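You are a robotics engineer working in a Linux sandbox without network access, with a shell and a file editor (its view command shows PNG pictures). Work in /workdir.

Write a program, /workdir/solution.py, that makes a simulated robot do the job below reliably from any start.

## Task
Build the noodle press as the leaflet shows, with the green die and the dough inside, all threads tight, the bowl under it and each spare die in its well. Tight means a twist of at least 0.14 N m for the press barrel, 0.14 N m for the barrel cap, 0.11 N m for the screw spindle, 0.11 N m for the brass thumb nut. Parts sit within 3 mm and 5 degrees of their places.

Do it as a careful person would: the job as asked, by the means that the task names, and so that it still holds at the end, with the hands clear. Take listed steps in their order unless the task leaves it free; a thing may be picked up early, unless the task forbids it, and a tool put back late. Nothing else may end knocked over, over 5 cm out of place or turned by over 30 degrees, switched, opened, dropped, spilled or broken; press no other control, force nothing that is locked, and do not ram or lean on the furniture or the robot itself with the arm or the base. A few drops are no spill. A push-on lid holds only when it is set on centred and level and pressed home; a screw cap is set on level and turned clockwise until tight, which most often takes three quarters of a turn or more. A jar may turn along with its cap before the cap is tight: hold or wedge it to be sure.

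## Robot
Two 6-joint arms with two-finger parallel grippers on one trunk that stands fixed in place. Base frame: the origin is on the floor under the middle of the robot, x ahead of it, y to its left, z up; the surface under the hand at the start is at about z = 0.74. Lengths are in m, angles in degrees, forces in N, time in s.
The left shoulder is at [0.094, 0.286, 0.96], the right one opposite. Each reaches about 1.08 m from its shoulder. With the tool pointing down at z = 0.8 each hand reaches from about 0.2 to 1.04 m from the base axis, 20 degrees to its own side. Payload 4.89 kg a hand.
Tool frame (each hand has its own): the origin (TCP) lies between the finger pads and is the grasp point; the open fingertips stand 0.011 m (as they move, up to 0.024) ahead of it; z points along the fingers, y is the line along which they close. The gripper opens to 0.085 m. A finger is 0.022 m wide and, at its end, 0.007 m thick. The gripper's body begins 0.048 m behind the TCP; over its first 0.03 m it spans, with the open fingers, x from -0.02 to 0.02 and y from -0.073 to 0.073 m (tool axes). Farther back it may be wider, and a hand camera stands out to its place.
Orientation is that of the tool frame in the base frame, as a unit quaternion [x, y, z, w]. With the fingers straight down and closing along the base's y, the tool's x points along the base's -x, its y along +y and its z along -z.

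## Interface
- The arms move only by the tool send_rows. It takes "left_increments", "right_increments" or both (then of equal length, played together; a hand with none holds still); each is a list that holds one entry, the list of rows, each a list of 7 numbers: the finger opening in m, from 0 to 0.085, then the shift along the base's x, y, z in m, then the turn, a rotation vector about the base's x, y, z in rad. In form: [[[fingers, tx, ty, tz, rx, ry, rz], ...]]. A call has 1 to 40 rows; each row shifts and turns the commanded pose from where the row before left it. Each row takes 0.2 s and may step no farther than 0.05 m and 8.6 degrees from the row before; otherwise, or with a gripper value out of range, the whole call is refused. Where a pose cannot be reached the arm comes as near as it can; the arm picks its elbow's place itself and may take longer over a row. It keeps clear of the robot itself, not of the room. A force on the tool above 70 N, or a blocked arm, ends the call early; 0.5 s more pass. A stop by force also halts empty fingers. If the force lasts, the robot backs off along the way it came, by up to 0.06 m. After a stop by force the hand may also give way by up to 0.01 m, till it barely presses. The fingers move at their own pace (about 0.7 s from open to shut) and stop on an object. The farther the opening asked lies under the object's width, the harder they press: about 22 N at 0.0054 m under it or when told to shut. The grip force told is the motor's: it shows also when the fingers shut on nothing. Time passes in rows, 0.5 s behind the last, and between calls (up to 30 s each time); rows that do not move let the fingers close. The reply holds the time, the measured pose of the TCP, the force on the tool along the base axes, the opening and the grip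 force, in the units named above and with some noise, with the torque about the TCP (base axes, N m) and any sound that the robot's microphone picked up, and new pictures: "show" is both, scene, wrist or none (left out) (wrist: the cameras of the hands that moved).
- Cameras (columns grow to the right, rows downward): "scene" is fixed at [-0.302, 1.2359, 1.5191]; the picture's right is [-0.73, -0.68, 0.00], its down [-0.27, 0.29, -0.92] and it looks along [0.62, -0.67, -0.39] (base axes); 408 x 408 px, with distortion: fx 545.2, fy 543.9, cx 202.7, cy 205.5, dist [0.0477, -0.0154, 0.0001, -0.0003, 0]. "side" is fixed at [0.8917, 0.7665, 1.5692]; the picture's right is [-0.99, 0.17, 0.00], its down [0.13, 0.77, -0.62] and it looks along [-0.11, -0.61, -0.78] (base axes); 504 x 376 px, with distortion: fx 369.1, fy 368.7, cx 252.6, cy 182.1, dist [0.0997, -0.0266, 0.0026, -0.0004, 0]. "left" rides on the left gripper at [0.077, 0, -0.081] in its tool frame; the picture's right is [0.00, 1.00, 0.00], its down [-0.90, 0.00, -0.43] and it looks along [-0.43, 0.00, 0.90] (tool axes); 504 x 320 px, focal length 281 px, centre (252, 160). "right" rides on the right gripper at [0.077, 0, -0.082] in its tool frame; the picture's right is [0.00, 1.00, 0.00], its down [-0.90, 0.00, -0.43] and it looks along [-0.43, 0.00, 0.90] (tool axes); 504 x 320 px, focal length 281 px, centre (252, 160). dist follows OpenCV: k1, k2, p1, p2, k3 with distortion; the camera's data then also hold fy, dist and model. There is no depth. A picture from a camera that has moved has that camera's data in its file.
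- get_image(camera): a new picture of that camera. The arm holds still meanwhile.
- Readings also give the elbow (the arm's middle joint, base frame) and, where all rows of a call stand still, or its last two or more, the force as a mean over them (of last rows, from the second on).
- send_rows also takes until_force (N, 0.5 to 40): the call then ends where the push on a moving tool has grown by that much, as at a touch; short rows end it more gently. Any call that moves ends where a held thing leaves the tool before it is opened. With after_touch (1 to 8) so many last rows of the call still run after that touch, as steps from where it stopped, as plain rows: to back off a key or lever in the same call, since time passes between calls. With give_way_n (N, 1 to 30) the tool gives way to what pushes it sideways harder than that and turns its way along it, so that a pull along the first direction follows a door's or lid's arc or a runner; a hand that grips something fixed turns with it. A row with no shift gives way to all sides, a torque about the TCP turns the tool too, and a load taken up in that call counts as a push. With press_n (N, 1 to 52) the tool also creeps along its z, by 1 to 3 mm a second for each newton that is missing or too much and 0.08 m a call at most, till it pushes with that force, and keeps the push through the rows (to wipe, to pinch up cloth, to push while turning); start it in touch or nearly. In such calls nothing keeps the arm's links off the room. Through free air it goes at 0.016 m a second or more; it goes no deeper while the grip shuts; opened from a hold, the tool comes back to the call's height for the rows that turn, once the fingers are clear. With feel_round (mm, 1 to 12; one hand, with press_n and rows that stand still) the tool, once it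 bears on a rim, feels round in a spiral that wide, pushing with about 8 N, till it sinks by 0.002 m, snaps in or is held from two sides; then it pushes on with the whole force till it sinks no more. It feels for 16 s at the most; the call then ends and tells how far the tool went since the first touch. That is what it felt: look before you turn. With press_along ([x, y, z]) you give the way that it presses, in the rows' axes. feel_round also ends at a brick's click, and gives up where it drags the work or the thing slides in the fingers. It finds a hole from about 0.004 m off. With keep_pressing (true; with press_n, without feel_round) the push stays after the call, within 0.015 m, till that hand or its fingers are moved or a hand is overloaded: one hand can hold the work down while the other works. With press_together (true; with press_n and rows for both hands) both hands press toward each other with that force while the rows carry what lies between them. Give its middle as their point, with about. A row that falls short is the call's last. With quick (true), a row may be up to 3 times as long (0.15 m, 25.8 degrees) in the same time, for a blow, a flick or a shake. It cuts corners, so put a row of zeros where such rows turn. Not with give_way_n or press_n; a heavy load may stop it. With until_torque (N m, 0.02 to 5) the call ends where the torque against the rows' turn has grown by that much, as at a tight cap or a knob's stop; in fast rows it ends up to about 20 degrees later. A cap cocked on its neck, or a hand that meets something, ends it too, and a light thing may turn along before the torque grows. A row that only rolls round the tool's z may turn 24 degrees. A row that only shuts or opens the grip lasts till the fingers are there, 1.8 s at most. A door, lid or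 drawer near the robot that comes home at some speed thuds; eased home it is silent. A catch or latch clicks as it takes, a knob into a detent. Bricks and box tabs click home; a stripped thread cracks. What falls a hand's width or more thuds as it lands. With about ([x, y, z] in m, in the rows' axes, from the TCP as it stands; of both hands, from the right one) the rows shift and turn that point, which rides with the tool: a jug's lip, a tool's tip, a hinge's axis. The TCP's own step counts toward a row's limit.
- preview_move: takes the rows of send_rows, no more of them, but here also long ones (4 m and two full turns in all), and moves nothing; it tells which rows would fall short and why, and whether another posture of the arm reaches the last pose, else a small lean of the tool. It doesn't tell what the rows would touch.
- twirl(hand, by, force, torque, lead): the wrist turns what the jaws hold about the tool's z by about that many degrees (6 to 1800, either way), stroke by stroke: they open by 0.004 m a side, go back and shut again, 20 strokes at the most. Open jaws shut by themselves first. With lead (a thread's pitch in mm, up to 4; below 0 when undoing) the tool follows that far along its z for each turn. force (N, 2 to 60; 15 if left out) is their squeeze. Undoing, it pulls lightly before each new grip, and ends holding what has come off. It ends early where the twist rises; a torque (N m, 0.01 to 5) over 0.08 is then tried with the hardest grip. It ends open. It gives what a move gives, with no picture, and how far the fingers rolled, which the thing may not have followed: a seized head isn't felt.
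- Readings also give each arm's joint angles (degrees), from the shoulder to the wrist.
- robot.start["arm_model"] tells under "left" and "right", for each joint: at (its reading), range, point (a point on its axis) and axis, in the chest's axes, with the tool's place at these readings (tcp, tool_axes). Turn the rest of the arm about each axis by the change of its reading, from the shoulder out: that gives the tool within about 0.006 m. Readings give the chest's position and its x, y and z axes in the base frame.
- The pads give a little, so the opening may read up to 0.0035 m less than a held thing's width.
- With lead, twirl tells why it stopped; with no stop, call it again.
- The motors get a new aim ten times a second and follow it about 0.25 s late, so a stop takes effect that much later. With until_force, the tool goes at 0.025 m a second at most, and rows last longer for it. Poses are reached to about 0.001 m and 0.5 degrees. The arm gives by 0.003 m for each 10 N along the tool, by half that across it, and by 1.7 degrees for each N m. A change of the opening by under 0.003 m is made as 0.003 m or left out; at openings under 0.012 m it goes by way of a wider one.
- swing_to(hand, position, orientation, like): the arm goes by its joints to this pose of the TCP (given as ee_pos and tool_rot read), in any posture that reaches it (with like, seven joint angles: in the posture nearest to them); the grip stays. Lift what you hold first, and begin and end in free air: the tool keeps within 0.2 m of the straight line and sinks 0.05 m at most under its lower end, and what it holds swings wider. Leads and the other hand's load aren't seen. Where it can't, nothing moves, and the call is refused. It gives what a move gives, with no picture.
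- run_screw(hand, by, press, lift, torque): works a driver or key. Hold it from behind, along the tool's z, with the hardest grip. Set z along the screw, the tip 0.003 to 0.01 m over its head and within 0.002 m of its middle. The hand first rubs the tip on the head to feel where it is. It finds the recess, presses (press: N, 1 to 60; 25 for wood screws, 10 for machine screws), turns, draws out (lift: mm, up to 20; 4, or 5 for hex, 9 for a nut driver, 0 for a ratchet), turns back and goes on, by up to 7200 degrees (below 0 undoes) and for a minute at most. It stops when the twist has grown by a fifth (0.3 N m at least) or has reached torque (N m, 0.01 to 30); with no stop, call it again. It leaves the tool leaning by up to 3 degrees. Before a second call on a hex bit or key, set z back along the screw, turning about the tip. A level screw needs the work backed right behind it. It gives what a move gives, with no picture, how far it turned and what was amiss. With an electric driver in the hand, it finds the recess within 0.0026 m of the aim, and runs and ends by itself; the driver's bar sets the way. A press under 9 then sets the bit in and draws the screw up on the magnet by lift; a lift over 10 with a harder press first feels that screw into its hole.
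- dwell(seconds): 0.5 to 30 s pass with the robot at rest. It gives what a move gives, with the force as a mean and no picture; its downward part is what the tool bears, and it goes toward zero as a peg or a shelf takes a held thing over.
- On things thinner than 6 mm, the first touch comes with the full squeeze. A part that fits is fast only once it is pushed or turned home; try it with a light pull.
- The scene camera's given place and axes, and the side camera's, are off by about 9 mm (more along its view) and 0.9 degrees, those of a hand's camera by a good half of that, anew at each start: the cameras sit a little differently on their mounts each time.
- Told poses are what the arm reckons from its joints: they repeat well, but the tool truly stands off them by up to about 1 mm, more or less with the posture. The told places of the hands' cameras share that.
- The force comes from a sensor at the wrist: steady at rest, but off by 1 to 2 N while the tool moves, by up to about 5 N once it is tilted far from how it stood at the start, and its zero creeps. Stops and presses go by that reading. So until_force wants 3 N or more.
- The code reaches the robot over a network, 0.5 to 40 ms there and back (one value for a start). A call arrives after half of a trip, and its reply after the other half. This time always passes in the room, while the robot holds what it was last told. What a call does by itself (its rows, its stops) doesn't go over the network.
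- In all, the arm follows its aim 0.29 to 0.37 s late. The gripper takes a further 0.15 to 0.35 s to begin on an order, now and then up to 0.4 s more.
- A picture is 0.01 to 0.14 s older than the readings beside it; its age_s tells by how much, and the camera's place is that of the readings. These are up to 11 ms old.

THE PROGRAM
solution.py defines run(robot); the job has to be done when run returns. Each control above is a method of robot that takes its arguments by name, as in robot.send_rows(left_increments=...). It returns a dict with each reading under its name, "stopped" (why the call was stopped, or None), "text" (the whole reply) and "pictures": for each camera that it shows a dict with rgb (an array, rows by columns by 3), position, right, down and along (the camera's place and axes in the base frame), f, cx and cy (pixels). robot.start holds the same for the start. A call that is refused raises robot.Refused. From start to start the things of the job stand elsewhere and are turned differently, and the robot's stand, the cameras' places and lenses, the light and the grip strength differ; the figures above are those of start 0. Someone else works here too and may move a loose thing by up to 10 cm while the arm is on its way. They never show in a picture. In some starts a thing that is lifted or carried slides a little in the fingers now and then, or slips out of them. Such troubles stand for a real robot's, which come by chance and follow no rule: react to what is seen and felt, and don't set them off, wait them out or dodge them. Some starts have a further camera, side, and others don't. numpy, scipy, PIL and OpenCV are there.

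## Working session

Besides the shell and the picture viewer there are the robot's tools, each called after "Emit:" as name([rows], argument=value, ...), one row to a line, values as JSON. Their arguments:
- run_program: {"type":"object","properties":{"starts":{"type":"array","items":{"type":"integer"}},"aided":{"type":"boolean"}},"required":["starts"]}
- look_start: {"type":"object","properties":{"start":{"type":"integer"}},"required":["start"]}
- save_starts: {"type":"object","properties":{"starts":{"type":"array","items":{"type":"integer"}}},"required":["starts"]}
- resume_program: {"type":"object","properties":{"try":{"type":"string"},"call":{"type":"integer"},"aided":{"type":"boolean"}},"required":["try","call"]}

Start 0 reads:
clock: 0.0
left_ee_pos: [0.6681, 0.4356, 1.0001]
left_tool_rot: [0.0, 1.0, 0.0, 0.0]
left_ft_force: [0.0, 0.0, 0.0]
left_torque: [0.0, 0.0, 0.0]
left_opening: 0.0851
left_finger_force: 0.1
left_joint angles: [-14.2, 16.7, 0.0, 92.0, 108.7, 90.0, -14.2]
left_elbow: [0.1799, 0.443, 1.367]
right_ee_pos: [0.5393, -0.1529, 0.9886]
right_tool_rot: [0.0, 1.0, 0.0, 0.0]
right_ft_force: [0.0, 0.0, 0.0]
right_torque: [0.0, 0.0, 0.0]
right_opening: 0.0851
right_finger_force: 0.0
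right_joint angles: [15.0, 9.4, 0.0, 102.9, 112.3, 90.0, 15.0]
right_elbow: [0.125, -0.395, 1.3789]
chest position: [-0.0001, 0.0, 0.9599]
chest axes: [[1.0, 0.0, 0.0], [0.0, 1.0, 0.0], [0.0, 0.0, 1.0]]
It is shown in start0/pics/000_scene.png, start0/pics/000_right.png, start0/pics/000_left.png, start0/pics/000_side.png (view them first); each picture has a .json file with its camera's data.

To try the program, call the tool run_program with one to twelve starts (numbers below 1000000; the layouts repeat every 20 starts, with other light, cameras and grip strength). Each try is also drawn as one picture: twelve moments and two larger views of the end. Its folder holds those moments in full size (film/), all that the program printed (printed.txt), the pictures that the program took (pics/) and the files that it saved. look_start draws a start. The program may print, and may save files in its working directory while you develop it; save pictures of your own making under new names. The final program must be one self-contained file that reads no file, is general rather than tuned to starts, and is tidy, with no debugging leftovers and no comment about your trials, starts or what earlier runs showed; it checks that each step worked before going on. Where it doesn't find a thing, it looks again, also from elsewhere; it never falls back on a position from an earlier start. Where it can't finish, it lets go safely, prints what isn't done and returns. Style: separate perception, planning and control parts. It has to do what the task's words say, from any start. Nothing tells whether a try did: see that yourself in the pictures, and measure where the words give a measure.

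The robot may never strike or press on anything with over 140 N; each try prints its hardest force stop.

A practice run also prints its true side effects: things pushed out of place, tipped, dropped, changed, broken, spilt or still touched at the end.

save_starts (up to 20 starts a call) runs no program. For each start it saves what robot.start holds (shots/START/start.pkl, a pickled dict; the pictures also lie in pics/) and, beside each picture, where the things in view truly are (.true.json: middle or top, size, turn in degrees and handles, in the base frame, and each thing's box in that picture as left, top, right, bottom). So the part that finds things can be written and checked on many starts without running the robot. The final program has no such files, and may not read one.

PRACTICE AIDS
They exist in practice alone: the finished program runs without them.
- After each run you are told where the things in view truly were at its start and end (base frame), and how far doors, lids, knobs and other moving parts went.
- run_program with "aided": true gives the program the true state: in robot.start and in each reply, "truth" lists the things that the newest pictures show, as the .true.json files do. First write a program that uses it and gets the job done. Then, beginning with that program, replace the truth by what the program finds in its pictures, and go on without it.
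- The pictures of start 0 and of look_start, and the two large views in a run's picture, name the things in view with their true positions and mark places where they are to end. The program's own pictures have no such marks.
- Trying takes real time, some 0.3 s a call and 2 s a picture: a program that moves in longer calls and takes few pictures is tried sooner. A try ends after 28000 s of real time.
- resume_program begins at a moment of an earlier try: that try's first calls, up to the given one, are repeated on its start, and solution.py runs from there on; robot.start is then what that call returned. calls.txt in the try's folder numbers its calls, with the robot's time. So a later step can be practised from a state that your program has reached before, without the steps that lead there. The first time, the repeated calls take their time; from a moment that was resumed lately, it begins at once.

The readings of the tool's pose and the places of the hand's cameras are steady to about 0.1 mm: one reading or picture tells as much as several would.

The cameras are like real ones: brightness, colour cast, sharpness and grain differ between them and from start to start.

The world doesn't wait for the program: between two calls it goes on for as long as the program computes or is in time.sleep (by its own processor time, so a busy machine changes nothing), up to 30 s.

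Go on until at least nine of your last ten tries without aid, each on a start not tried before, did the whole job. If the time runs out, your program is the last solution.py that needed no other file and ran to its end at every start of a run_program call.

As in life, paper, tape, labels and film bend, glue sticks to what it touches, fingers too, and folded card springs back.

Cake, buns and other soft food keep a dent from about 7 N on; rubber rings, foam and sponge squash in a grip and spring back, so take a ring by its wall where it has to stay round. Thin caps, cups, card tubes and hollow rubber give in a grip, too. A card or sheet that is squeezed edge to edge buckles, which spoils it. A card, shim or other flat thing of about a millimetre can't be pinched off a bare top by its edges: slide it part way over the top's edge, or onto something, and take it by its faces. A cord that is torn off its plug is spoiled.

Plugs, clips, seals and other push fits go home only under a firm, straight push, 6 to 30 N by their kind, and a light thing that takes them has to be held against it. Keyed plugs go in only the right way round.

```bash
cd /workdir; ls -laR . | head -50; nproc; free -g; python3 -V; pip list 2>/dev/null
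```

```text
.:
total 16
drwxr-xr-x  4 agent agent 4096 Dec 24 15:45 .
drwxr-xr-x 22 root  root  4096 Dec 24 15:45 ..
drwxr-xr-x  2 agent agent 4096 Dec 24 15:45 pics
drwxr-xr-x  3 agent agent 4096 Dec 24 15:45 start0

./pics:
total 8
drwxr-xr-x 2 agent agent 4096 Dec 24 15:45 .
drwxr-xr-x 4 agent agent 4096 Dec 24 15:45 ..

./start0:
total 12
drwxr-xr-x 3 agent agent 4096 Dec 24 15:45 .
drwxr-xr-x 4 agent agent 4096 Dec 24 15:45 ..
drwxr-xr-x 2 agent agent 4096 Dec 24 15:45 pics

./start0/pics:
total 1004
drwxr-xr-x 2 agent agent   4096 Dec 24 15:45 .
drwxr-xr-x 3 agent agent   4096 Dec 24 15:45 ..
-rw-r--r-- 1 agent agent    196 Jan  1  1970 000_left.json
-rw-r--r-- 1 agent agent 250377 Jan  1  1970 000_left.png
-rw-r--r-- 1 agent agent    197 Jan  1  1970 000_right.json
-rw-r--r-- 1 agent agent 198945 Jan  1  1970 000_right.png
-rw-r--r-- 1 agent agent    278 Jan  1  1970 000_scene.json
-rw-r--r-- 1 agent agent 268505 Jan  1  1970 000_scene.png
-rw-r--r-- 1 agent agent    276 Jan  1  1970 000_side.json
-rw-r--r-- 1 agent agent 274723 Jan  1  1970 000_side.png
2
               total        used        free      shared  buff/cache   available
Mem:               3           0           3           0           0           3
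Swap:              0           0           0
Python 3.13.15
```

View /workdir/start0/pics/000_scene.png

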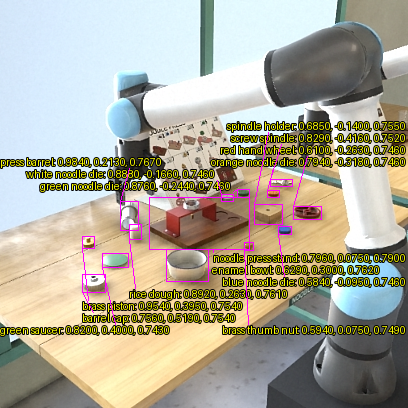

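View /workdir/start0/pics/000_right.png

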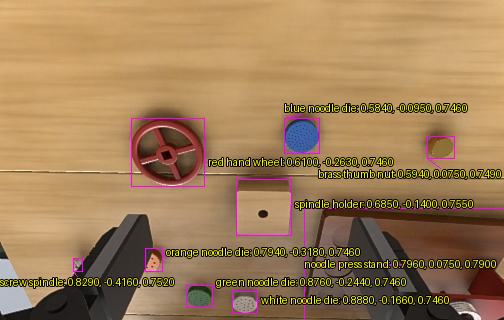

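View /workdir/start0/pics/000_left.png

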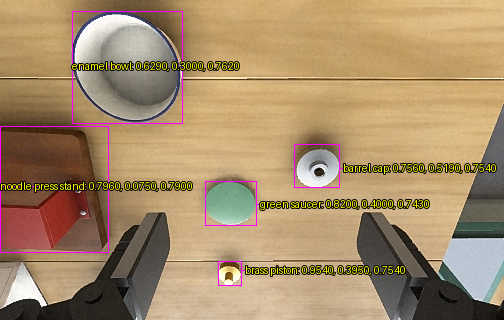

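View /workdir/start0/pics/000_side.png

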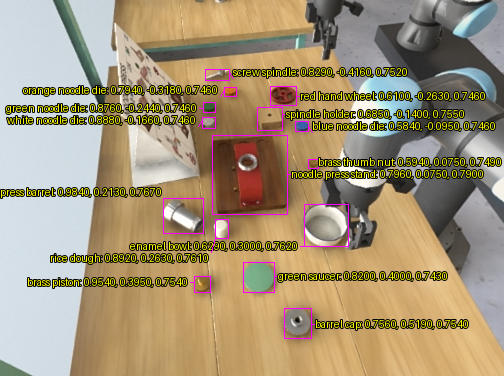

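Emit:
save_starts(starts=[0,1,2,3,4,5,6,7,8,9,10,11,12,13,14,15,16,17,18,19])

```text
shots/0: start.pkl, pics/000_scene.true.json, pics/000_right.true.json, pics/000_left.true.json, pics/000_side.true.json
shots/1: start.pkl, pics/000_scene.true.json, pics/000_right.true.json, pics/000_left.true.json, pics/000_side.true.json
shots/2: start.pkl, pics/000_scene.true.json, pics/000_right.true.json, pics/000_left.true.json, pics/000_side.true.json
shots/3: start.pkl, pics/000_scene.true.json, pics/000_right.true.json, pics/000_left.true.json, pics/000_side.true.json
shots/4: start.pkl, pics/000_scene.true.json, pics/000_right.true.json, pics/000_left.true.json, pics/000_side.true.json
shots/5: start.pkl, pics/000_scene.true.json, pics/000_right.true.json, pics/000_left.true.json, pics/000_side.true.json
shots/6: start.pkl, pics/000_scene.true.json, pics/000_right.true.json, pics/000_left.true.json, pics/000_side.true.json
shots/7: start.pkl, pics/000_scene.true.json, pics/000_right.true.json, pics/000_left.true.json, pics/000_side.true.json
shots/8: start.pkl, pics/000_scene.true.json, pics/000_right.true.json, pics/000_left.true.json, pics/000_side.true.json
shots/9: start.pkl, pics/000_scene.true.json, pics/000_right.true.json, pics/000_left.true.json, pics/000_side.true.json
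shots/10: start.pkl, pics/000_scene.true.json, pics/000_right.true.json, pics/000_left.true.json, pics/000_side.true.json
shots/11: start.pkl, pics/000_scene.true.json, pics/000_right.true.json, pics/000_left.true.json, pics/000_side.true.json
shots/12: start.pkl, pics/000_scene.true.json, pics/000_right.true.json, pics/000_left.true.json, pics/000_side.true.json
shots/13: start.pkl, pics/000_scene.true.json, pics/000_right.true.json, pics/000_left.true.json, pics/000_side.true.json
shots/14: start.pkl, pics/000_scene.true.json, pics/000_right.true.json, pics/000_left.true.json, pics/000_side.true.json
shots/15: start.pkl, pics/000_scene.true.json, pics/000_right.true.json, pics/000_left.true.json, pics/000_side.true.json
shots/16: start.pkl, pics/000_scene.true.json, pics/000_right.true.json, pics/000_left.true.json, pics/000_side.true.json
shots/17: start.pkl, pics/000_scene.true.json, pics/000_right.true.json, pics/000_left.true.json, pics/000_side.true.json
shots/18: start.pkl, pics/000_scene.true.json, pics/000_right.true.json, pics/000_left.true.json, pics/000_side.true.json
shots/19: start.pkl, pics/000_scene.true.json, pics/000_right.true.json, pics/000_left.true.json, pics/000_side.true.json
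```

Emit:
look_start(start=1)

```text
clock: 0.0
left_ee_pos: [0.6329, 0.4268, 0.9967]
left_tool_rot: [0.0, 1.0, 0.0, 0.0]
left_ft_force: [0.0, 0.0, 0.0]
left_torque: [0.0, 0.0, 0.0]
left_opening: 0.0851
left_finger_force: 0.0
left_joint angles: [-14.2, 12.2, 0.0, 98.2, 110.4, 90.0, -14.2]
left_elbow: [0.149, 0.435, 1.3751]
right_ee_pos: [0.531, -0.1802, 1.0939]
right_tool_rot: [0.0, 1.0, 0.0, 0.0]
right_ft_force: [0.0, 0.0, 0.0]
right_torque: [0.0, 0.0, 0.0]
right_opening: 0.0851
right_finger_force: 0.1
right_joint angles: [12.3, 3.0, 0.0, 94.1, 97.1, 90.0, 12.3]
right_elbow: [0.0799, -0.408, 1.384]
chest position: [-0.0001, 0.0, 0.9599]
chest axes: [[1.0, 0.0, 0.0], [0.0, 1.0, 0.0], [0.0, 0.0, 1.0]]
pictures: runs/002_start1/pics/000_scene.png, runs/002_start1/pics/000_right.png, runs/002_start1/pics/000_left.png, runs/002_start1/pics/000_side.png
```

```bash
cd /workdir; cat start0/pics/*.json; python3 -c "
import numpy, scipy, cv2, PIL; print(numpy.__version__, scipy.__version__, cv2.__version__, PIL.__version__)
import importlib
for m in ['matplotlib','torch','sklearn','skimage','numba','mujoco']:
    try: importlib.import_module(m); print(m,'ok')
    except Exception as e: print(m,'no')
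"; which gcc cc g++ clang
```

```text
{"position": [0.5919, 0.4346, 1.0818], "right": [-0.0005, 1.0, -0.001], "down": [0.9022, 0.0008, 0.4313], "along": [0.4313, -0.0006, -0.9022], "f": 280.9, "cx": 252.0, "cy": 160.0, "age_s": 0.023}{"position": [0.4628, -0.1531, 1.0694], "right": [0.0003, 1.0, -0.0014], "down": [0.9026, 0.0004, 0.4304], "along": [0.4304, -0.0014, -0.9026], "f": 280.9, "cx": 252.0, "cy": 160.0, "age_s": 0.025}{"position": [-0.302, 1.2359, 1.5191], "right": [-0.7344, -0.6788, 0.0], "down": [-0.2677, 0.2896, -0.9189], "along": [0.6237, -0.6748, -0.3944], "f": 545.2, "cx": 202.7, "cy": 205.5, "fy": 543.9, "dist": [0.0477, -0.0154, 0.0001, -0.0003, 0], "model": "radial", "age_s": 0.064}{"position": [0.8917, 0.7665, 1.5692], "right": [-0.9852, 0.1711, 0.0], "down": [0.1338, 0.7705, -0.6233], "along": [-0.1067, -0.6141, -0.782], "f": 369.1, "cx": 252.6, "cy": 182.1, "fy": 368.7, "dist": [0.0997, -0.0266, 0.0026, -0.0004, 0], "model": "radial", "age_s": 0.056}2.3.5 1.16.1 4.12.0 12.3.0
matplotlib no
torch no
sklearn no
skimage no
numba no
mujoco okwhich: no gcc in (/usr/local/sbin:/usr/local/bin:/usr/sbin:/usr/bin:/sbin:/bin)
which: no cc in (/usr/local/sbin:/usr/local/bin:/usr/sbin:/usr/bin:/sbin:/bin)
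which: no g++ in (/usr/local/sbin:/usr/local/bin:/usr/sbin:/usr/bin:/sbin:/bin)
which: no clang in (/usr/local/sbin:/usr/local/bin:/usr/sbin:/usr/bin:/sbin:/bin)
```

```bash
cd /workdir; ls shots/0 shots/0/pics; cat shots/0/pics/000_side.true.json; echo; cat shots/0/pics/000_left.true.json; python3 -c "
import pickle
d=pickle.load(open('shots/0/start.pkl','rb'))
for k,v in d.items():
    if k=='pictures':
        for c,p in v.items(): print(c,{a:(b if a!='rgb' else b.shape) for a,b in p.items()})
    else: print(k,':',v)
"
```

```text
shots/0:
pics
start.pkl

shots/0/pics:
000_left.json
000_left.png
000_left.true.json
000_right.json
000_right.png
000_right.true.json
000_scene.json
000_scene.png
000_scene.true.json
000_side.json
000_side.png
000_side.true.json
{"time_s": 0.0, "things": [{"name": "noodle press stand", "centre": [0.796, 0.075, 0.79], "size": [0.27, 0.19, 0.1], "yaw": -93.0, "tilt": 0, "foot_top_z": [0.74, 0.84], "box": [212, 135, 287, 214]}, {"name": "enamel bowl", "centre": [0.629, 0.3, 0.762], "size": [0.111, 0.111, 0.044], "yaw": 79.0, "tilt": 0, "foot_top_z": [0.74, 0.784], "box": [304, 204, 348, 246]}, {"name": "green noodle die", "centre": [0.876, -0.244, 0.746], "size": [0.042, 0.042, 0.012], "yaw": -134.0, "tilt": 0, "foot_top_z": [0.74, 0.752], "box": [203, 102, 215, 112]}, {"name": "white noodle die", "centre": [0.888, -0.166, 0.746], "size": [0.042, 0.042, 0.012], "yaw": -67.0, "tilt": 0, "foot_top_z": [0.74, 0.752], "box": [202, 117, 215, 128]}, {"name": "orange noodle die", "centre": [0.794, -0.318, 0.746], "size": [0.042, 0.042, 0.012], "yaw": 126.0, "tilt": 0, "foot_top_z": [0.74, 0.752], "box": [224, 87, 236, 96]}, {"name": "blue noodle die", "centre": [0.584, -0.095, 0.746], "size": [0.042, 0.042, 0.012], "yaw": 77.0, "tilt": 0, "foot_top_z":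 [0.74, 0.752], "box": [295, 121, 308, 131]}, {"name": "rice dough", "centre": [0.892, 0.263, 0.761], "size": [0.035, 0.034, 0.042], "yaw": 29.0, "tilt": 0, "foot_top_z": [0.74, 0.782], "box": [215, 219, 228, 238]}, {"name": "brass piston", "centre": [0.954, 0.395, 0.754], "size": [0.037, 0.037, 0.028], "yaw": 16.0, "tilt": 0, "foot_top_z": [0.74, 0.768], "box": [194, 276, 210, 292]}, {"name": "red hand wheel", "centre": [0.61, -0.263, 0.746], "size": [0.09, 0.09, 0.012], "yaw": -163.0, "tilt": 0, "foot_top_z": [0.74, 0.752], "box": [270, 86, 296, 105]}, {"name": "press barrel", "centre": [0.984, 0.213, 0.767], "size": [0.06, 0.06, 0.092], "yaw": 138.0, "tilt": 97, "foot_top_z": [0.732, 0.802], "box": [163, 198, 203, 233]}, {"name": "barrel cap", "centre": [0.756, 0.519, 0.754], "size": [0.058, 0.058, 0.028], "yaw": 171.0, "tilt": 0, "foot_top_z": [0.74, 0.768], "box": [284, 308, 311, 338]}, {"name": "screw spindle", "centre": [0.829, -0.416, 0.752], "size": [0.028, 0.028, 0.092], "yaw": -52.0, "tilt": 82, "foot_top_z": [0.729, 0.776], "box": [205, 69, 229, 80]}, {"name": "brass thumb nut", "centre": [0.594, 0.075, 0.749], "size": [0.026, 0.026, 0.018], "yaw": 170.0, "tilt": 0, "foot_top_z": [0.74, 0.758], "box": [308, 159, 318, 168]}, {"name": "spindle holder", "centre": [0.685, -0.14, 0.755], "size": [0.07, 0.07, 0.03], "yaw": -90.0, "tilt": 0, "foot_top_z": [0.74, 0.77], "box": [257, 107, 282, 130]}, {"name": "green saucer", "centre": [0.82, 0.4, 0.743], "size": [0.075, 0.075, 0.006], "yaw": -90.0, "tilt": 0, "foot_top_z": [0.74, 0.746], "box": [243, 262, 274, 292]}]}
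{"time_s": 0.0, "things": [{"name": "noodle press stand", "centre": [0.796, 0.075, 0.79], "size": [0.27, 0.19, 0.1], "yaw": -93.0, "tilt": 0, "foot_top_z": [0.74, 0.84], "box": [0, 126, 108, 252]}, {"name": "enamel bowl", "centre": [0.629, 0.3, 0.762], "size": [0.111, 0.111, 0.044], "yaw": 79.0, "tilt": 0, "foot_top_z": [0.74, 0.784], "box": [72, 11, 182, 123]}, {"name": "green noodle die", "centre": [0.876, -0.244, 0.746], "size": [0.042, 0.042, 0.012], "yaw": -134.0, "tilt": 0, "foot_top_z": [0.74, 0.752]}, {"name": "white noodle die", "centre": [0.888, -0.166, 0.746], "size": [0.042, 0.042, 0.012], "yaw": -67.0, "tilt": 0, "foot_top_z": [0.74, 0.752]}, {"name": "orange noodle die", "centre": [0.794, -0.318, 0.746], "size": [0.042, 0.042, 0.012], "yaw": 126.0, "tilt": 0, "foot_top_z": [0.74, 0.752]}, {"name": "blue noodle die", "centre": [0.584, -0.095, 0.746], "size": [0.042, 0.042, 0.012], "yaw": 77.0, "tilt": 0, "foot_top_z": [0.74, 0.752]}, {"name": "rice dough", "centre": [0.892, 0.263, 0.761], "size": [0.035, 0.034, 0.042], "yaw": 29.0, "tilt": 0, "foot_top_z": [0.74, 0.782]}, {"name": "brass piston", "centre": [0.954, 0.395, 0.754], "size": [0.037, 0.037, 0.028], "yaw": 16.0, "tilt": 0, "foot_top_z": [0.74, 0.768], "box": [218, 261, 241, 285]}, {"name": "red hand wheel", "centre": [0.61, -0.263, 0.746], "size": [0.09, 0.09, 0.012], "yaw": -163.0, "tilt": 0, "foot_top_z": [0.74, 0.752]}, {"name": "press barrel", "centre": [0.984, 0.213, 0.767], "size": [0.06, 0.06, 0.092], "yaw": 138.0, "tilt": 97, "foot_top_z": [0.732, 0.802]}, {"name": "barrel cap", "centre": [0.756, 0.519, 0.754], "size": [0.058, 0.058, 0.028], "yaw": 171.0, "tilt": 0, "foot_top_z": [0.74, 0.768], "box": [294, 144, 339, 187]}, {"name": "screw spindle", "centre": [0.829, -0.416, 0.752], "size":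 [0.028, 0.028, 0.092], "yaw": -52.0, "tilt": 82, "foot_top_z": [0.729, 0.776]}, {"name": "brass thumb nut", "centre": [0.594, 0.075, 0.749], "size": [0.026, 0.026, 0.018], "yaw": 170.0, "tilt": 0, "foot_top_z": [0.74, 0.758]}, {"name": "spindle holder", "centre": [0.685, -0.14, 0.755], "size": [0.07, 0.07, 0.03], "yaw": -90.0, "tilt": 0, "foot_top_z": [0.74, 0.77]}, {"name": "green saucer", "centre": [0.82, 0.4, 0.743], "size": [0.075, 0.075, 0.006], "yaw": -90.0, "tilt": 0, "foot_top_z": [0.74, 0.746], "box": [205, 181, 256, 225]}]}stopped : None
text : clock: 0.0
left_ee_pos: [0.6681, 0.4356, 1.0001]
left_tool_rot: [0.0, 1.0, 0.0, 0.0]
left_ft_force: [0.0, 0.0, 0.0]
left_torque: [0.0, 0.0, 0.0]
left_opening: 0.0851
left_finger_force: 0.1
left_joint angles: [-14.2, 16.7, 0.0, 92.0, 108.7, 90.0, -14.2]
left_elbow: [0.1799, 0.443, 1.367]
right_ee_pos: [0.5393, -0.1529, 0.9886]
right_tool_rot: [0.0, 1.0, 0.0, 0.0]
right_ft_force: [0.0, 0.0, 0.0]
right_torque: [0.0, 0.0, 0.0]
right_opening: 0.0851
right_finger_force: 0.0
right_joint angles: [15.0, 9.4, 0.0, 102.9, 112.3, 90.0, 15.0]
right_elbow: [0.125, -0.395, 1.3789]
chest position: [-0.0001, 0.0, 0.9599]
chest axes: [[1.0, 0.0, 0.0], [0.0, 1.0, 0.0], [0.0, 0.0, 1.0]]
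clock : 0.0
left_ee_pos : [0.6681, 0.4356, 1.0001]
left_tool_rot : [0.0, 1.0, 0.0, 0.0]
left_ft_force : [0.0, 0.0, 0.0]
left_torque : [0.0, 0.0, 0.0]
left_opening : 0.0851
left_finger_force : 0.1
left_joint angles : [-14.2, 16.7, 0.0, 92.0, 108.7, 90.0, -14.2]
left_elbow : [0.1799, 0.443, 1.367]
right_ee_pos : [0.5393, -0.1529, 0.9886]
right_tool_rot : [0.0, 1.0, 0.0, 0.0]
right_ft_force : [0.0, 0.0, 0.0]
right_torque : [0.0, 0.0, 0.0]
right_opening : 0.0851
right_finger_force : 0.0
right_joint angles : [15.0, 9.4, 0.0, 102.9, 112.3, 90.0, 15.0]
right_elbow : [0.125, -0.395, 1.3789]
chest position : [-0.0001, 0.0, 0.9599]
chest axes : [[1.0, 0.0, 0.0], [0.0, 1.0, 0.0], [0.0, 0.0, 1.0]]
scene {'position': array([-0.302 ,  1.2359,  1.5191]), 'right': array([-0.7344, -0.6788,  0.    ]), 'down': array([-0.2677,  0.2896, -0.9189]), 'along': array([ 0.6237, -0.6748, -0.3944]), 'f': 545.2, 'cx': 202.7, 'cy': 205.5, 'fy': 543.9, 'dist': array([ 0.0477, -0.0154,  0.0001, -0.0003,  0.    ]), 'model': 'radial', 'age_s': 0.064, 'rgb': (408, 408, 3)}
right {'position': array([ 0.4628, -0.1531,  1.0694]), 'right': array([ 3.0e-04,  1.0e+00, -1.4e-03]), 'down': array([9.026e-01, 4.000e-04, 4.304e-01]), 'along': array([ 0.4304, -0.0014, -0.9026]), 'f': 280.9, 'cx': 252.0, 'cy': 160.0, 'age_s': 0.025, 'rgb': (320, 504, 3)}
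left {'position': array([0.5919, 0.4346, 1.0818]), 'right': array([-5.e-04,  1.e+00, -1.e-03]), 'down': array([9.022e-01, 8.000e-04, 4.313e-01]), 'along': array([ 4.313e-01, -6.000e-04, -9.022e-01]), 'f': 280.9, 'cx': 252.0, 'cy': 160.0, 'age_s': 0.023, 'rgb': (320, 504, 3)}
side {'position': array([0.8917, 0.7665, 1.5692]), 'right': array([-0.9852,  0.1711,  0.    ]), 'down': array([ 0.1338,  0.7705, -0.6233]), 'along': array([-0.1067, -0.6141, -0.782 ]), 'f': 369.1, 'cx': 252.6, 'cy': 182.1, 'fy': 368.7, 'dist': array([ 0.0997, -0.0266,  0.0026, -0.0004,  0.    ]), 'model': 'radial', 'age_s': 0.056, 'rgb': (376, 504, 3)}
arm_model : {'left': {'at': [-14.19, 16.66, 0.0, 91.96, 108.65, 90.0, -14.18], 'range': [[-170.0, 170.0], [-95.0, 112.0], [0.0, 0.0], [2.0, 164.0], [-66.0, 273.0], [-170.0, 170.0], [-175.0, 175.0]], 'point': [[0.06, 0.42, 0.0], [0.0938, 0.2862, 0.0], [0.0938, 0.2862, 0.0], [0.1798, 0.4431, 0.4072], [0.54, 0.5341, 0.2821], [0.5711, 0.411, 0.2821], [0.6681, 0.4355, 0.1821]], 'axis': [[0.0, 0.0, -1.0], [-0.2451, 0.9695, 0.0], [0.0, 0.0, 0.0], [-0.2451, 0.9695, 0.0], [0.2451, -0.9695, 0.0], [0.9695, 0.2451, 0.0007], [-0.0007, -0.0002, 1.0]], 'slides': [False, False, False, False, False, False, False], 'tcp': [0.6682, 0.4356, 0.0401], 'tool_axes': [[-1.0, -0.0001, -0.0007], [-0.0001, 1.0, 0.0002], [0.0007, 0.0002, -1.0]]}, 'right': {'at': [14.98, 9.4, 0.0, 102.89, 112.27, 89.99, 15.0], 'range': [[-170.0, 170.0], [-95.0, 112.0], [0.0, 0.0], [2.0, 164.0], [-66.0, 273.0], [-170.0, 170.0], [-175.0, 175.0]], 'point': [[0.06, -0.42, 0.0], [0.0243, -0.2867, 0.0], [0.0243, -0.2867, 0.0], [0.1252, -0.3953, 0.4193], [0.4756, -0.3015, 0.2707], [0.4428, -0.1789, 0.2707], [0.5394, -0.153, 0.1706]], 'axis': [[0.0, 0.0, 1.0], [-0.2585, 0.966, 0.0], [0.0, 0.0, 0.0], [-0.2585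, 0.966, 0.0], [0.2585, -0.966, 0.0], [-0.966, -0.2585, 0.0002], [-0.0002, 0.0001, -1.0]], 'slides': [False, False, False, False, False, False, False], 'tcp': [0.5393, -0.153, 0.0286], 'tool_axes': [[-1.0, 0.0004, 0.0002], [0.0004, 1.0, 0.0001], [-0.0002, 0.0001, -1.0]]}}
```

View /workdir/runs/002_start1/pics/000_scene.png

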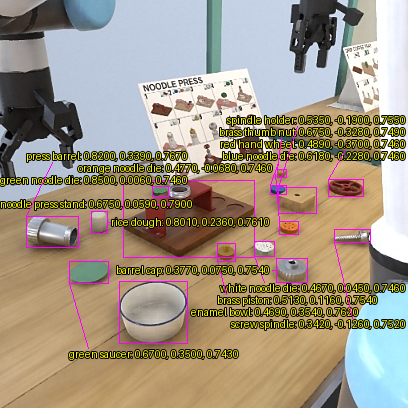

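View /workdir/runs/002_start1/pics/000_side.png

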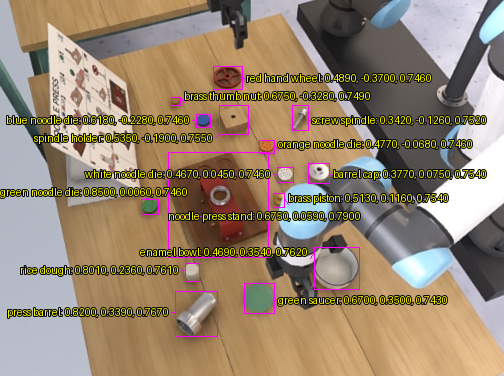

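```bash
cd /workdir; mkdir -p tools view; cat > tools/table.py <<'E'
import json,pickle,glob,numpy as np
for s in range(20):
    d=pickle.load(open(f'shots/{s}/start.pkl','rb'))
    T={}
    for f in glob.glob(f'shots/{s}/pics/*.true.json'):
        for t in json.load(open(f))['things']: T[t['name']]=t
    print('START',s,list(d['pictures']),d['left_ee_pos'],d['right_ee_pos'],d['chest position'], d['pictures']['scene']['position'],d['pictures']['scene']['rgb'].shape, d['pictures']['left']['f'],d['pictures']['right']['f'])
    print('   '+' | '.join(f"{n.replace(' noodle','').replace('noodle press ','')} {t['centre'][0]:.2f},{t['centre'][1]:.2f}"+(f",{t['yaw']:.0f}" if t['tilt'] or 'stand' in n else '') for n,t in sorted(T.items())), T['noodle press stand']['foot_top_z'])
E
python3 tools/table.py
python3 - <<'E'
import cv2,numpy as np
for cam in ['scene']:
  for k in range(2):
    ims=[]
    for s in range(k*10,k*10+10):
        im=cv2.imread(f'shots/{s}/pics/000_{cam}.png'); im=cv2.resize(im,(400,400)); cv2.putText(im,str(s),(5,25),0,1,(0,0,255),2); ims.append(im)
    cv2.imwrite(f'view/m_{cam}{k}.png',np.vstack([np.hstack(ims[:5]),np.hstack(ims[5:])]))
E
```

```text
START 0 ['scene', 'right', 'left', 'side'] [0.6681, 0.4356, 1.0001] [0.5393, -0.1529, 0.9886] [-0.0001, 0.0, 0.9599] [-0.302   1.2359  1.5191] (408, 408, 3) 280.9 280.9
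   barrel cap 0.76,0.52 | blue die 0.58,-0.10 | brass piston 0.95,0.40 | brass thumb nut 0.59,0.07 | enamel bowl 0.63,0.30 | green die 0.88,-0.24 | green saucer 0.82,0.40 | stand 0.80,0.07,-93 | orange die 0.79,-0.32 | press barrel 0.98,0.21,138 | red hand wheel 0.61,-0.26 | rice dough 0.89,0.26 | screw spindle 0.83,-0.42,-52 | spindle holder 0.69,-0.14 | white die 0.89,-0.17 [0.74, 0.84]
START 1 ['scene', 'right', 'left', 'side'] [0.6329, 0.4268, 0.9967] [0.531, -0.1802, 1.0939] [-0.0001, 0.0, 0.9599] [0.0186 0.7111 1.2487] (408, 408, 3) 280.9 280.9
   barrel cap 0.38,0.07 | blue die 0.62,-0.23 | brass piston 0.51,0.12 | brass thumb nut 0.68,-0.33 | enamel bowl 0.47,0.35 | green die 0.85,0.01 | green saucer 0.67,0.35 | stand 0.68,0.06,-89 | orange die 0.48,-0.07 | press barrel 0.82,0.34,-147 | red hand wheel 0.49,-0.37 | rice dough 0.80,0.24 | screw spindle 0.34,-0.13,101 | spindle holder 0.54,-0.19 | white die 0.47,0.04 [0.74, 0.84]
START 2 ['scene', 'right', 'left', 'side'] [0.6174, 0.2813, 1.0572] [0.5299, -0.1834, 1.0913] [0.0, -0.0001, 0.9599] [-0.0607  1.0646  1.2672] (408, 408, 3) 280.9 280.9
   barrel cap 0.82,0.49 | blue die 0.76,-0.39 | brass piston 0.87,0.24 | brass thumb nut 0.91,-0.19 | enamel bowl 0.69,0.42 | green die 0.83,-0.16 | green saucer 0.82,0.35 | stand 0.83,0.03,-91 | orange die 0.81,-0.27 | press barrel 0.57,0.14,136 | red hand wheel 0.66,-0.29 | rice dough 1.01,0.15 | screw spindle 0.64,-0.41,-20 | spindle holder 0.69,-0.19 | white die 0.66,-0.09 [0.74, 0.84]
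START 3 ['scene', 'right', 'left', 'side'] [0.5371, 0.1601, 1.0072] [0.5313, -0.3476, 1.0764] [0.0001, 0.0001, 0.9601] [0.111  0.7396 1.15  ] (408, 408, 3) 280.9 280.9
   barrel cap 0.50,-0.11 | blue die 0.69,-0.43 | brass piston 0.47,0.33 | brass thumb nut 0.71,-0.29 | enamel bowl 0.34,0.08 | green die 0.77,-0.45 | green saucer 0.67,0.25 | stand 0.67,-0.09,-91 | orange die 0.86,-0.01 | press barrel 0.75,0.14,99 | red hand wheel 0.39,-0.47 | rice dough 0.59,0.22 | screw spindle 0.35,-0.21,-156 | spindle holder 0.54,-0.29 | white die 0.49,-0.22 [0.74, 0.84]
START 4 ['scene', 'right', 'left', 'side'] [0.6357, 0.1641, 1.0309] [0.6079, -0.2906, 1.0764] [-0.0, -0.0001, 0.9599] [0.0804 0.7618 1.11  ] (408, 408, 3) 280.9 280.9
   barrel cap 0.57,0.05 | blue die 0.52,-0.07 | brass piston 0.71,0.33 | brass thumb nut 0.66,-0.32 | enamel bowl 0.48,0.18 | green die 0.83,-0.39 | green saucer 0.72,0.25 | stand 0.72,-0.12,179 | orange die 0.63,-0.46 | press barrel 0.79,0.09,-104 | red hand wheel 0.44,-0.24 | rice dough 0.49,0.30 | screw spindle 0.77,-0.30,-78 | spindle holder 0.58,-0.29 | white die 0.72,-0.42 [0.74, 0.84]
START 5 ['scene', 'right', 'left', 'side'] [0.6036, 0.3582, 1.0547] [0.6189, -0.2138, 1.0297] [0.0, -0.0, 0.9601] [0.3303 0.8793 1.1437] (408, 408, 3) 280.9 280.9
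   barrel cap 0.93,0.25 | blue die 0.68,-0.42 | brass piston 0.69,0.35 | brass thumb nut 0.78,-0.20 | enamel bowl 0.52,0.17 | green die 0.46,-0.24 | green saucer 0.77,0.35 | stand 0.76,0.09,-91 | orange die 0.78,-0.27 | press barrel 0.78,0.46,-45 | red hand wheel 0.57,0.01 | rice dough 0.93,0.07 | screw spindle 0.79,-0.11,-57 | spindle holder 0.64,-0.19 | white die 0.87,-0.20 [0.74, 0.84]
START 6 ['scene', 'right', 'left', 'side'] [0.5365, 0.1626, 1.0523] [0.6875, -0.3209, 1.0044] [0.0002, 0.0001, 0.96] [ 0.3234 -1.2502  1.3614] (408, 408, 3) 280.9 280.9
   barrel cap 0.42,0.19 | blue die 0.55,0.05 | brass piston 0.59,0.32 | brass thumb nut 0.57,-0.13 | enamel bowl 0.61,0.19 | green die 0.89,0.00 | green saucer 0.72,0.30 | leaflet 0.99,-0.28 | stand 0.72,-0.02,-89 | orange die 0.71,-0.22 | press barrel 0.87,0.17,-94 | red hand wheel 0.49,-0.39 | rice dough 0.47,0.10 | screw spindle 0.47,-0.15,-67 | spindle holder 0.58,-0.24 | white die 0.84,-0.22 [0.74, 0.84]
START 7 ['scene', 'right', 'left', 'side'] [0.707, 0.2843, 1.0123] [0.701, -0.3314, 1.0166] [0.0001, -0.0001, 0.96] [ 0.3074 -0.8741  1.2017] (408, 408, 3) 280.9 280.9
   barrel cap 0.53,0.33 | blue die 0.73,-0.28 | brass piston 0.45,0.08 | brass thumb nut 0.71,-0.37 | enamel bowl 0.56,0.15 | green die 0.77,-0.38 | green saucer 0.77,0.25 | leaflet 1.02,-0.22 | stand 0.70,-0.06,14 | orange die 0.43,-0.22 | press barrel 0.90,0.36,5 | red hand wheel 0.60,-0.44 | rice dough 1.00,0.10 | screw spindle 0.83,-0.28,146 | spindle holder 0.64,-0.29 | white die 0.53,-0.23 [0.74, 0.84]
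START 8 ['scene', 'right', 'left', 'side'] [0.6007, 0.284, 1.0711] [0.667, -0.3144, 1.0238] [-0.0001, -0.0, 0.9598] [0.0894 0.6826 1.2406] (408, 408, 3) 280.9 280.9
   barrel cap 0.67,0.21 | blue die 0.86,-0.36 | brass piston 0.99,0.20 | brass thumb nut 0.83,-0.28 | enamel bowl 0.60,0.39 | green die 0.79,-0.44 | green saucer 0.77,0.30 | leaflet 1.03,-0.26 | stand 0.78,0.00,-91 | orange die 0.62,-0.07 | press barrel 0.54,0.04,-112 | red hand wheel 0.60,-0.45 | rice dough 0.76,0.40 | screw spindle 0.52,-0.10,-74 | spindle holder 0.64,-0.24 | white die 0.75,-0.21 [0.74, 0.84]
START 9 ['scene', 'right', 'left', 'side'] [0.6073, 0.1637, 1.0983] [0.5984, -0.3854, 1.0422] [0.0001, 0.0001, 0.96] [0.145  0.5765 1.218 ] (408, 408, 3) 280.9 280.9
   barrel cap 0.55,0.19 | blue die 0.57,0.03 | brass piston 0.55,0.30 | brass thumb nut 0.65,-0.07 | enamel bowl 0.67,0.22 | green die 0.70,-0.34 | green saucer 0.77,0.30 | stand 0.79,-0.12,-91 | orange die 0.85,-0.35 | press barrel 0.96,0.09,145 | red hand wheel 0.62,-0.46 | rice dough 0.64,0.04 | screw spindle 0.57,-0.11,-28 | spindle holder 0.64,-0.24 | white die 0.62,-0.32 [0.74, 0.84]
START 10 ['scene', 'right', 'left', 'side'] [0.5036, 0.3186, 1.0836] [0.5752, -0.1487, 1.0685] [0.0, -0.0002, 0.9598] [1.1000e-03 6.2750e-01 1.2935e+00] (408, 408, 3) 280.9 280.9
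   barrel cap 0.73,0.21 | blue die 0.41,-0.07 | brass piston 0.51,0.13 | brass thumb nut 0.41,0.07 | enamel bowl 0.45,0.29 | green die 0.34,-0.28 | green saucer 0.67,0.35 | leaflet 0.94,-0.24 | stand 0.69,0.01,-98 | orange die 0.68,-0.32 | press barrel 0.61,0.25,17 | red hand wheel 0.53,-0.41 | rice dough 0.64,0.43 | screw spindle 0.53,0.00,157 | spindle holder 0.54,-0.19 | white die 0.54,-0.06 [0.74, 0.84]
START 11 ['scene', 'right', 'left', 'side'] [0.693, 0.2322, 0.9889] [0.5813, -0.3239, 1.0514] [-0.0, 0.0002, 0.9601] [ 0.0556 -1.2444  1.2132] (408, 408, 3) 280.9 280.9
   barrel cap 0.48,0.08 | blue die 0.67,-0.34 | brass piston 0.54,-0.01 | brass thumb nut 0.43,-0.07 | enamel bowl 0.47,0.27 | green die 0.48,-0.47 | green saucer 0.67,0.20 | leaflet 0.95,-0.31 | stand 0.69,-0.11,-85 | orange die 0.77,-0.29 | press barrel 0.84,0.17,100 | red hand wheel 0.62,-0.48 | rice dough 0.60,0.25 | screw spindle 0.55,-0.17,-46 | spindle holder 0.54,-0.34 | white die 0.46,-0.22 [0.74, 0.84]
START 12 ['scene', 'right', 'left', 'side'] [0.5135, 0.2245, 1.062] [0.7143, -0.3348, 1.004] [0.0, -0.0001, 0.9599] [0.0309 0.5465 1.2155] (408, 408, 3) 280.9 280.9
   barrel cap 0.49,0.17 | blue die 0.56,-0.39 | brass piston 0.60,0.14 | brass thumb nut 0.70,0.11 | enamel bowl 0.47,-0.01 | green die 0.47,-0.13 | green saucer 0.72,0.25 | leaflet 1.00,-0.20 | stand 0.72,-0.09,-86 | orange die 0.77,-0.28 | press barrel 0.89,0.12,-129 | red hand wheel 0.43,-0.39 | rice dough 0.61,0.33 | screw spindle 0.41,-0.24,-161 | spindle holder 0.58,-0.29 | white die 0.79,-0.47 [0.74, 0.84]
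START 13 ['scene', 'right', 'left', 'side'] [0.6653, 0.2197, 1.0199] [0.5485, -0.3256, 1.0153] [0.0001, -0.0, 0.9599] [0.057  0.9155 1.4142] (408, 408, 3) 280.9 280.9
   barrel cap 0.55,-0.04 | blue die 0.42,-0.12 | brass piston 0.82,0.14 | brass thumb nut 0.73,-0.34 | enamel bowl 0.40,0.17 | green die 0.83,-0.31 | green saucer 0.72,0.25 | stand 0.70,-0.04,-88 | orange die 0.85,0.00 | press barrel 0.94,0.09,161 | red hand wheel 0.58,-0.48 | rice dough 0.91,0.20 | screw spindle 0.52,-0.14,80 | spindle holder 0.58,-0.29 | white die 0.82,-0.24 [0.74, 0.84]
START 14 ['scene', 'right', 'left', 'side'] [0.6302, 0.2871, 1.0006] [0.5655, -0.2898, 1.0334] [-0.0001, -0.0001, 0.96] [ 0.2449 -0.859   1.1413] (408, 408, 3) 280.9 280.9
   barrel cap 0.73,0.08 | blue die 0.55,-0.22 | brass piston 1.01,0.12 | brass thumb nut 0.63,-0.23 | enamel bowl 0.51,0.09 | green die 0.51,-0.35 | green saucer 0.77,0.20 | stand 0.77,-0.12,-90 | orange die 0.81,-0.34 | press barrel 0.76,0.36,-74 | red hand wheel 0.68,-0.50 | rice dough 0.86,0.24 | screw spindle 0.57,-0.14,-73 | spindle holder 0.64,-0.34 | white die 0.74,-0.35 [0.74, 0.84]
START 15 ['scene', 'right', 'left', 'side'] [0.5634, 0.3962, 1.086] [0.5492, -0.1082, 1.0857] [0.0001, 0.0, 0.9599] [ 0.1796 -0.8638  1.0796] (408, 408, 3) 280.9 280.9
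   barrel cap 0.55,0.20 | blue die 0.60,-0.14 | brass piston 0.63,0.04 | brass thumb nut 0.56,0.00 | enamel bowl 0.66,0.24 | green die 0.82,-0.38 | green saucer 0.77,0.30 | stand 0.81,0.01,90 | orange die 0.77,-0.25 | press barrel 0.88,0.20,-160 | red hand wheel 0.61,-0.45 | rice dough 0.70,0.38 | screw spindle 0.68,-0.05,-6 | spindle holder 0.64,-0.24 | white die 0.50,0.01 [0.74, 0.84]
START 16 ['scene', 'right', 'left', 'side'] [0.6782, 0.2652, 1.0075] [0.553, -0.2718, 1.0606] [0.0, 0.0001, 0.9599] [0.3029 0.7381 1.1882] (408, 408, 3) 280.9 280.9
   barrel cap 0.59,-0.07 | blue die 0.73,-0.44 | brass piston 0.89,0.14 | brass thumb nut 0.87,-0.33 | enamel bowl 0.57,0.26 | green die 0.52,-0.38 | green saucer 0.77,0.25 | stand 0.77,-0.07,-90 | orange die 0.72,-0.27 | press barrel 0.74,0.14,86 | red hand wheel 0.66,-0.56 | rice dough 0.76,0.37 | screw spindle 0.58,-0.19,126 | spindle holder 0.64,-0.29 | white die 0.80,-0.34 [0.74, 0.84]
START 17 ['scene', 'right', 'left', 'side'] [0.4992, 0.2558, 1.0642] [0.5191, -0.211, 1.0969] [-0.0001, 0.0, 0.9599] [-0.2337 -1.3239  1.4939] (408, 408, 3) 280.9 280.9
   barrel cap 0.63,0.40 | blue die 0.62,0.03 | brass piston 0.61,0.18 | brass thumb nut 0.60,-0.29 | enamel bowl 0.72,0.26 | green die 0.89,-0.33 | stand 0.80,0.01,-84 | orange die 0.84,-0.20 | press barrel 0.87,0.22,-23 | red hand wheel 0.70,-0.43 | rice dough 0.98,0.16 | screw spindle 0.74,-0.29,-130 | spindle holder 0.69,-0.19 | white die 0.60,-0.17 [0.74, 0.84]
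START 18 ['scene', 'right', 'left', 'side'] [0.6646, 0.152, 1.0266] [0.6106, -0.2896, 0.9966] [-0.0002, 0.0, 0.96] [-0.0183  0.8959  1.1902] (408, 408, 3) 280.9 280.9
   barrel cap 0.54,0.01 | blue die 0.60,-0.21 | brass piston 0.95,0.15 | brass thumb nut 0.61,-0.07 | enamel bowl 0.45,0.17 | green die 0.72,-0.33 | green saucer 0.77,0.20 | leaflet 1.03,-0.28 | stand 0.76,-0.07,90 | orange die 0.85,-0.33 | press barrel 0.98,0.03,115 | red hand wheel 0.54,-0.53 | rice dough 0.62,0.14 | screw spindle 0.52,-0.33,142 | spindle holder 0.64,-0.34 | white die 0.73,-0.50 [0.74, 0.84]
START 19 ['scene', 'right', 'left', 'side'] [0.5742, 0.2809, 1.0565] [0.5718, -0.1839, 1.0694] [0.0, 0.0001, 0.9601] [-0.0349  0.7284  1.1598] (408, 408, 3) 280.9 280.9
   barrel cap 0.58,0.11 | blue die 0.51,-0.15 | brass piston 0.49,0.28 | brass thumb nut 0.74,-0.35 | enamel bowl 0.51,-0.04 | green die 0.58,-0.16 | green saucer 0.72,0.30 | stand 0.74,-0.02,-93 | orange die 0.83,-0.24 | press barrel 0.58,0.43,149 | red hand wheel 0.57,-0.37 | rice dough 0.85,0.28 | screw spindle 0.47,-0.25,-167 | spindle holder 0.58,-0.24 | white die 0.74,-0.22 [0.74, 0.84]
```

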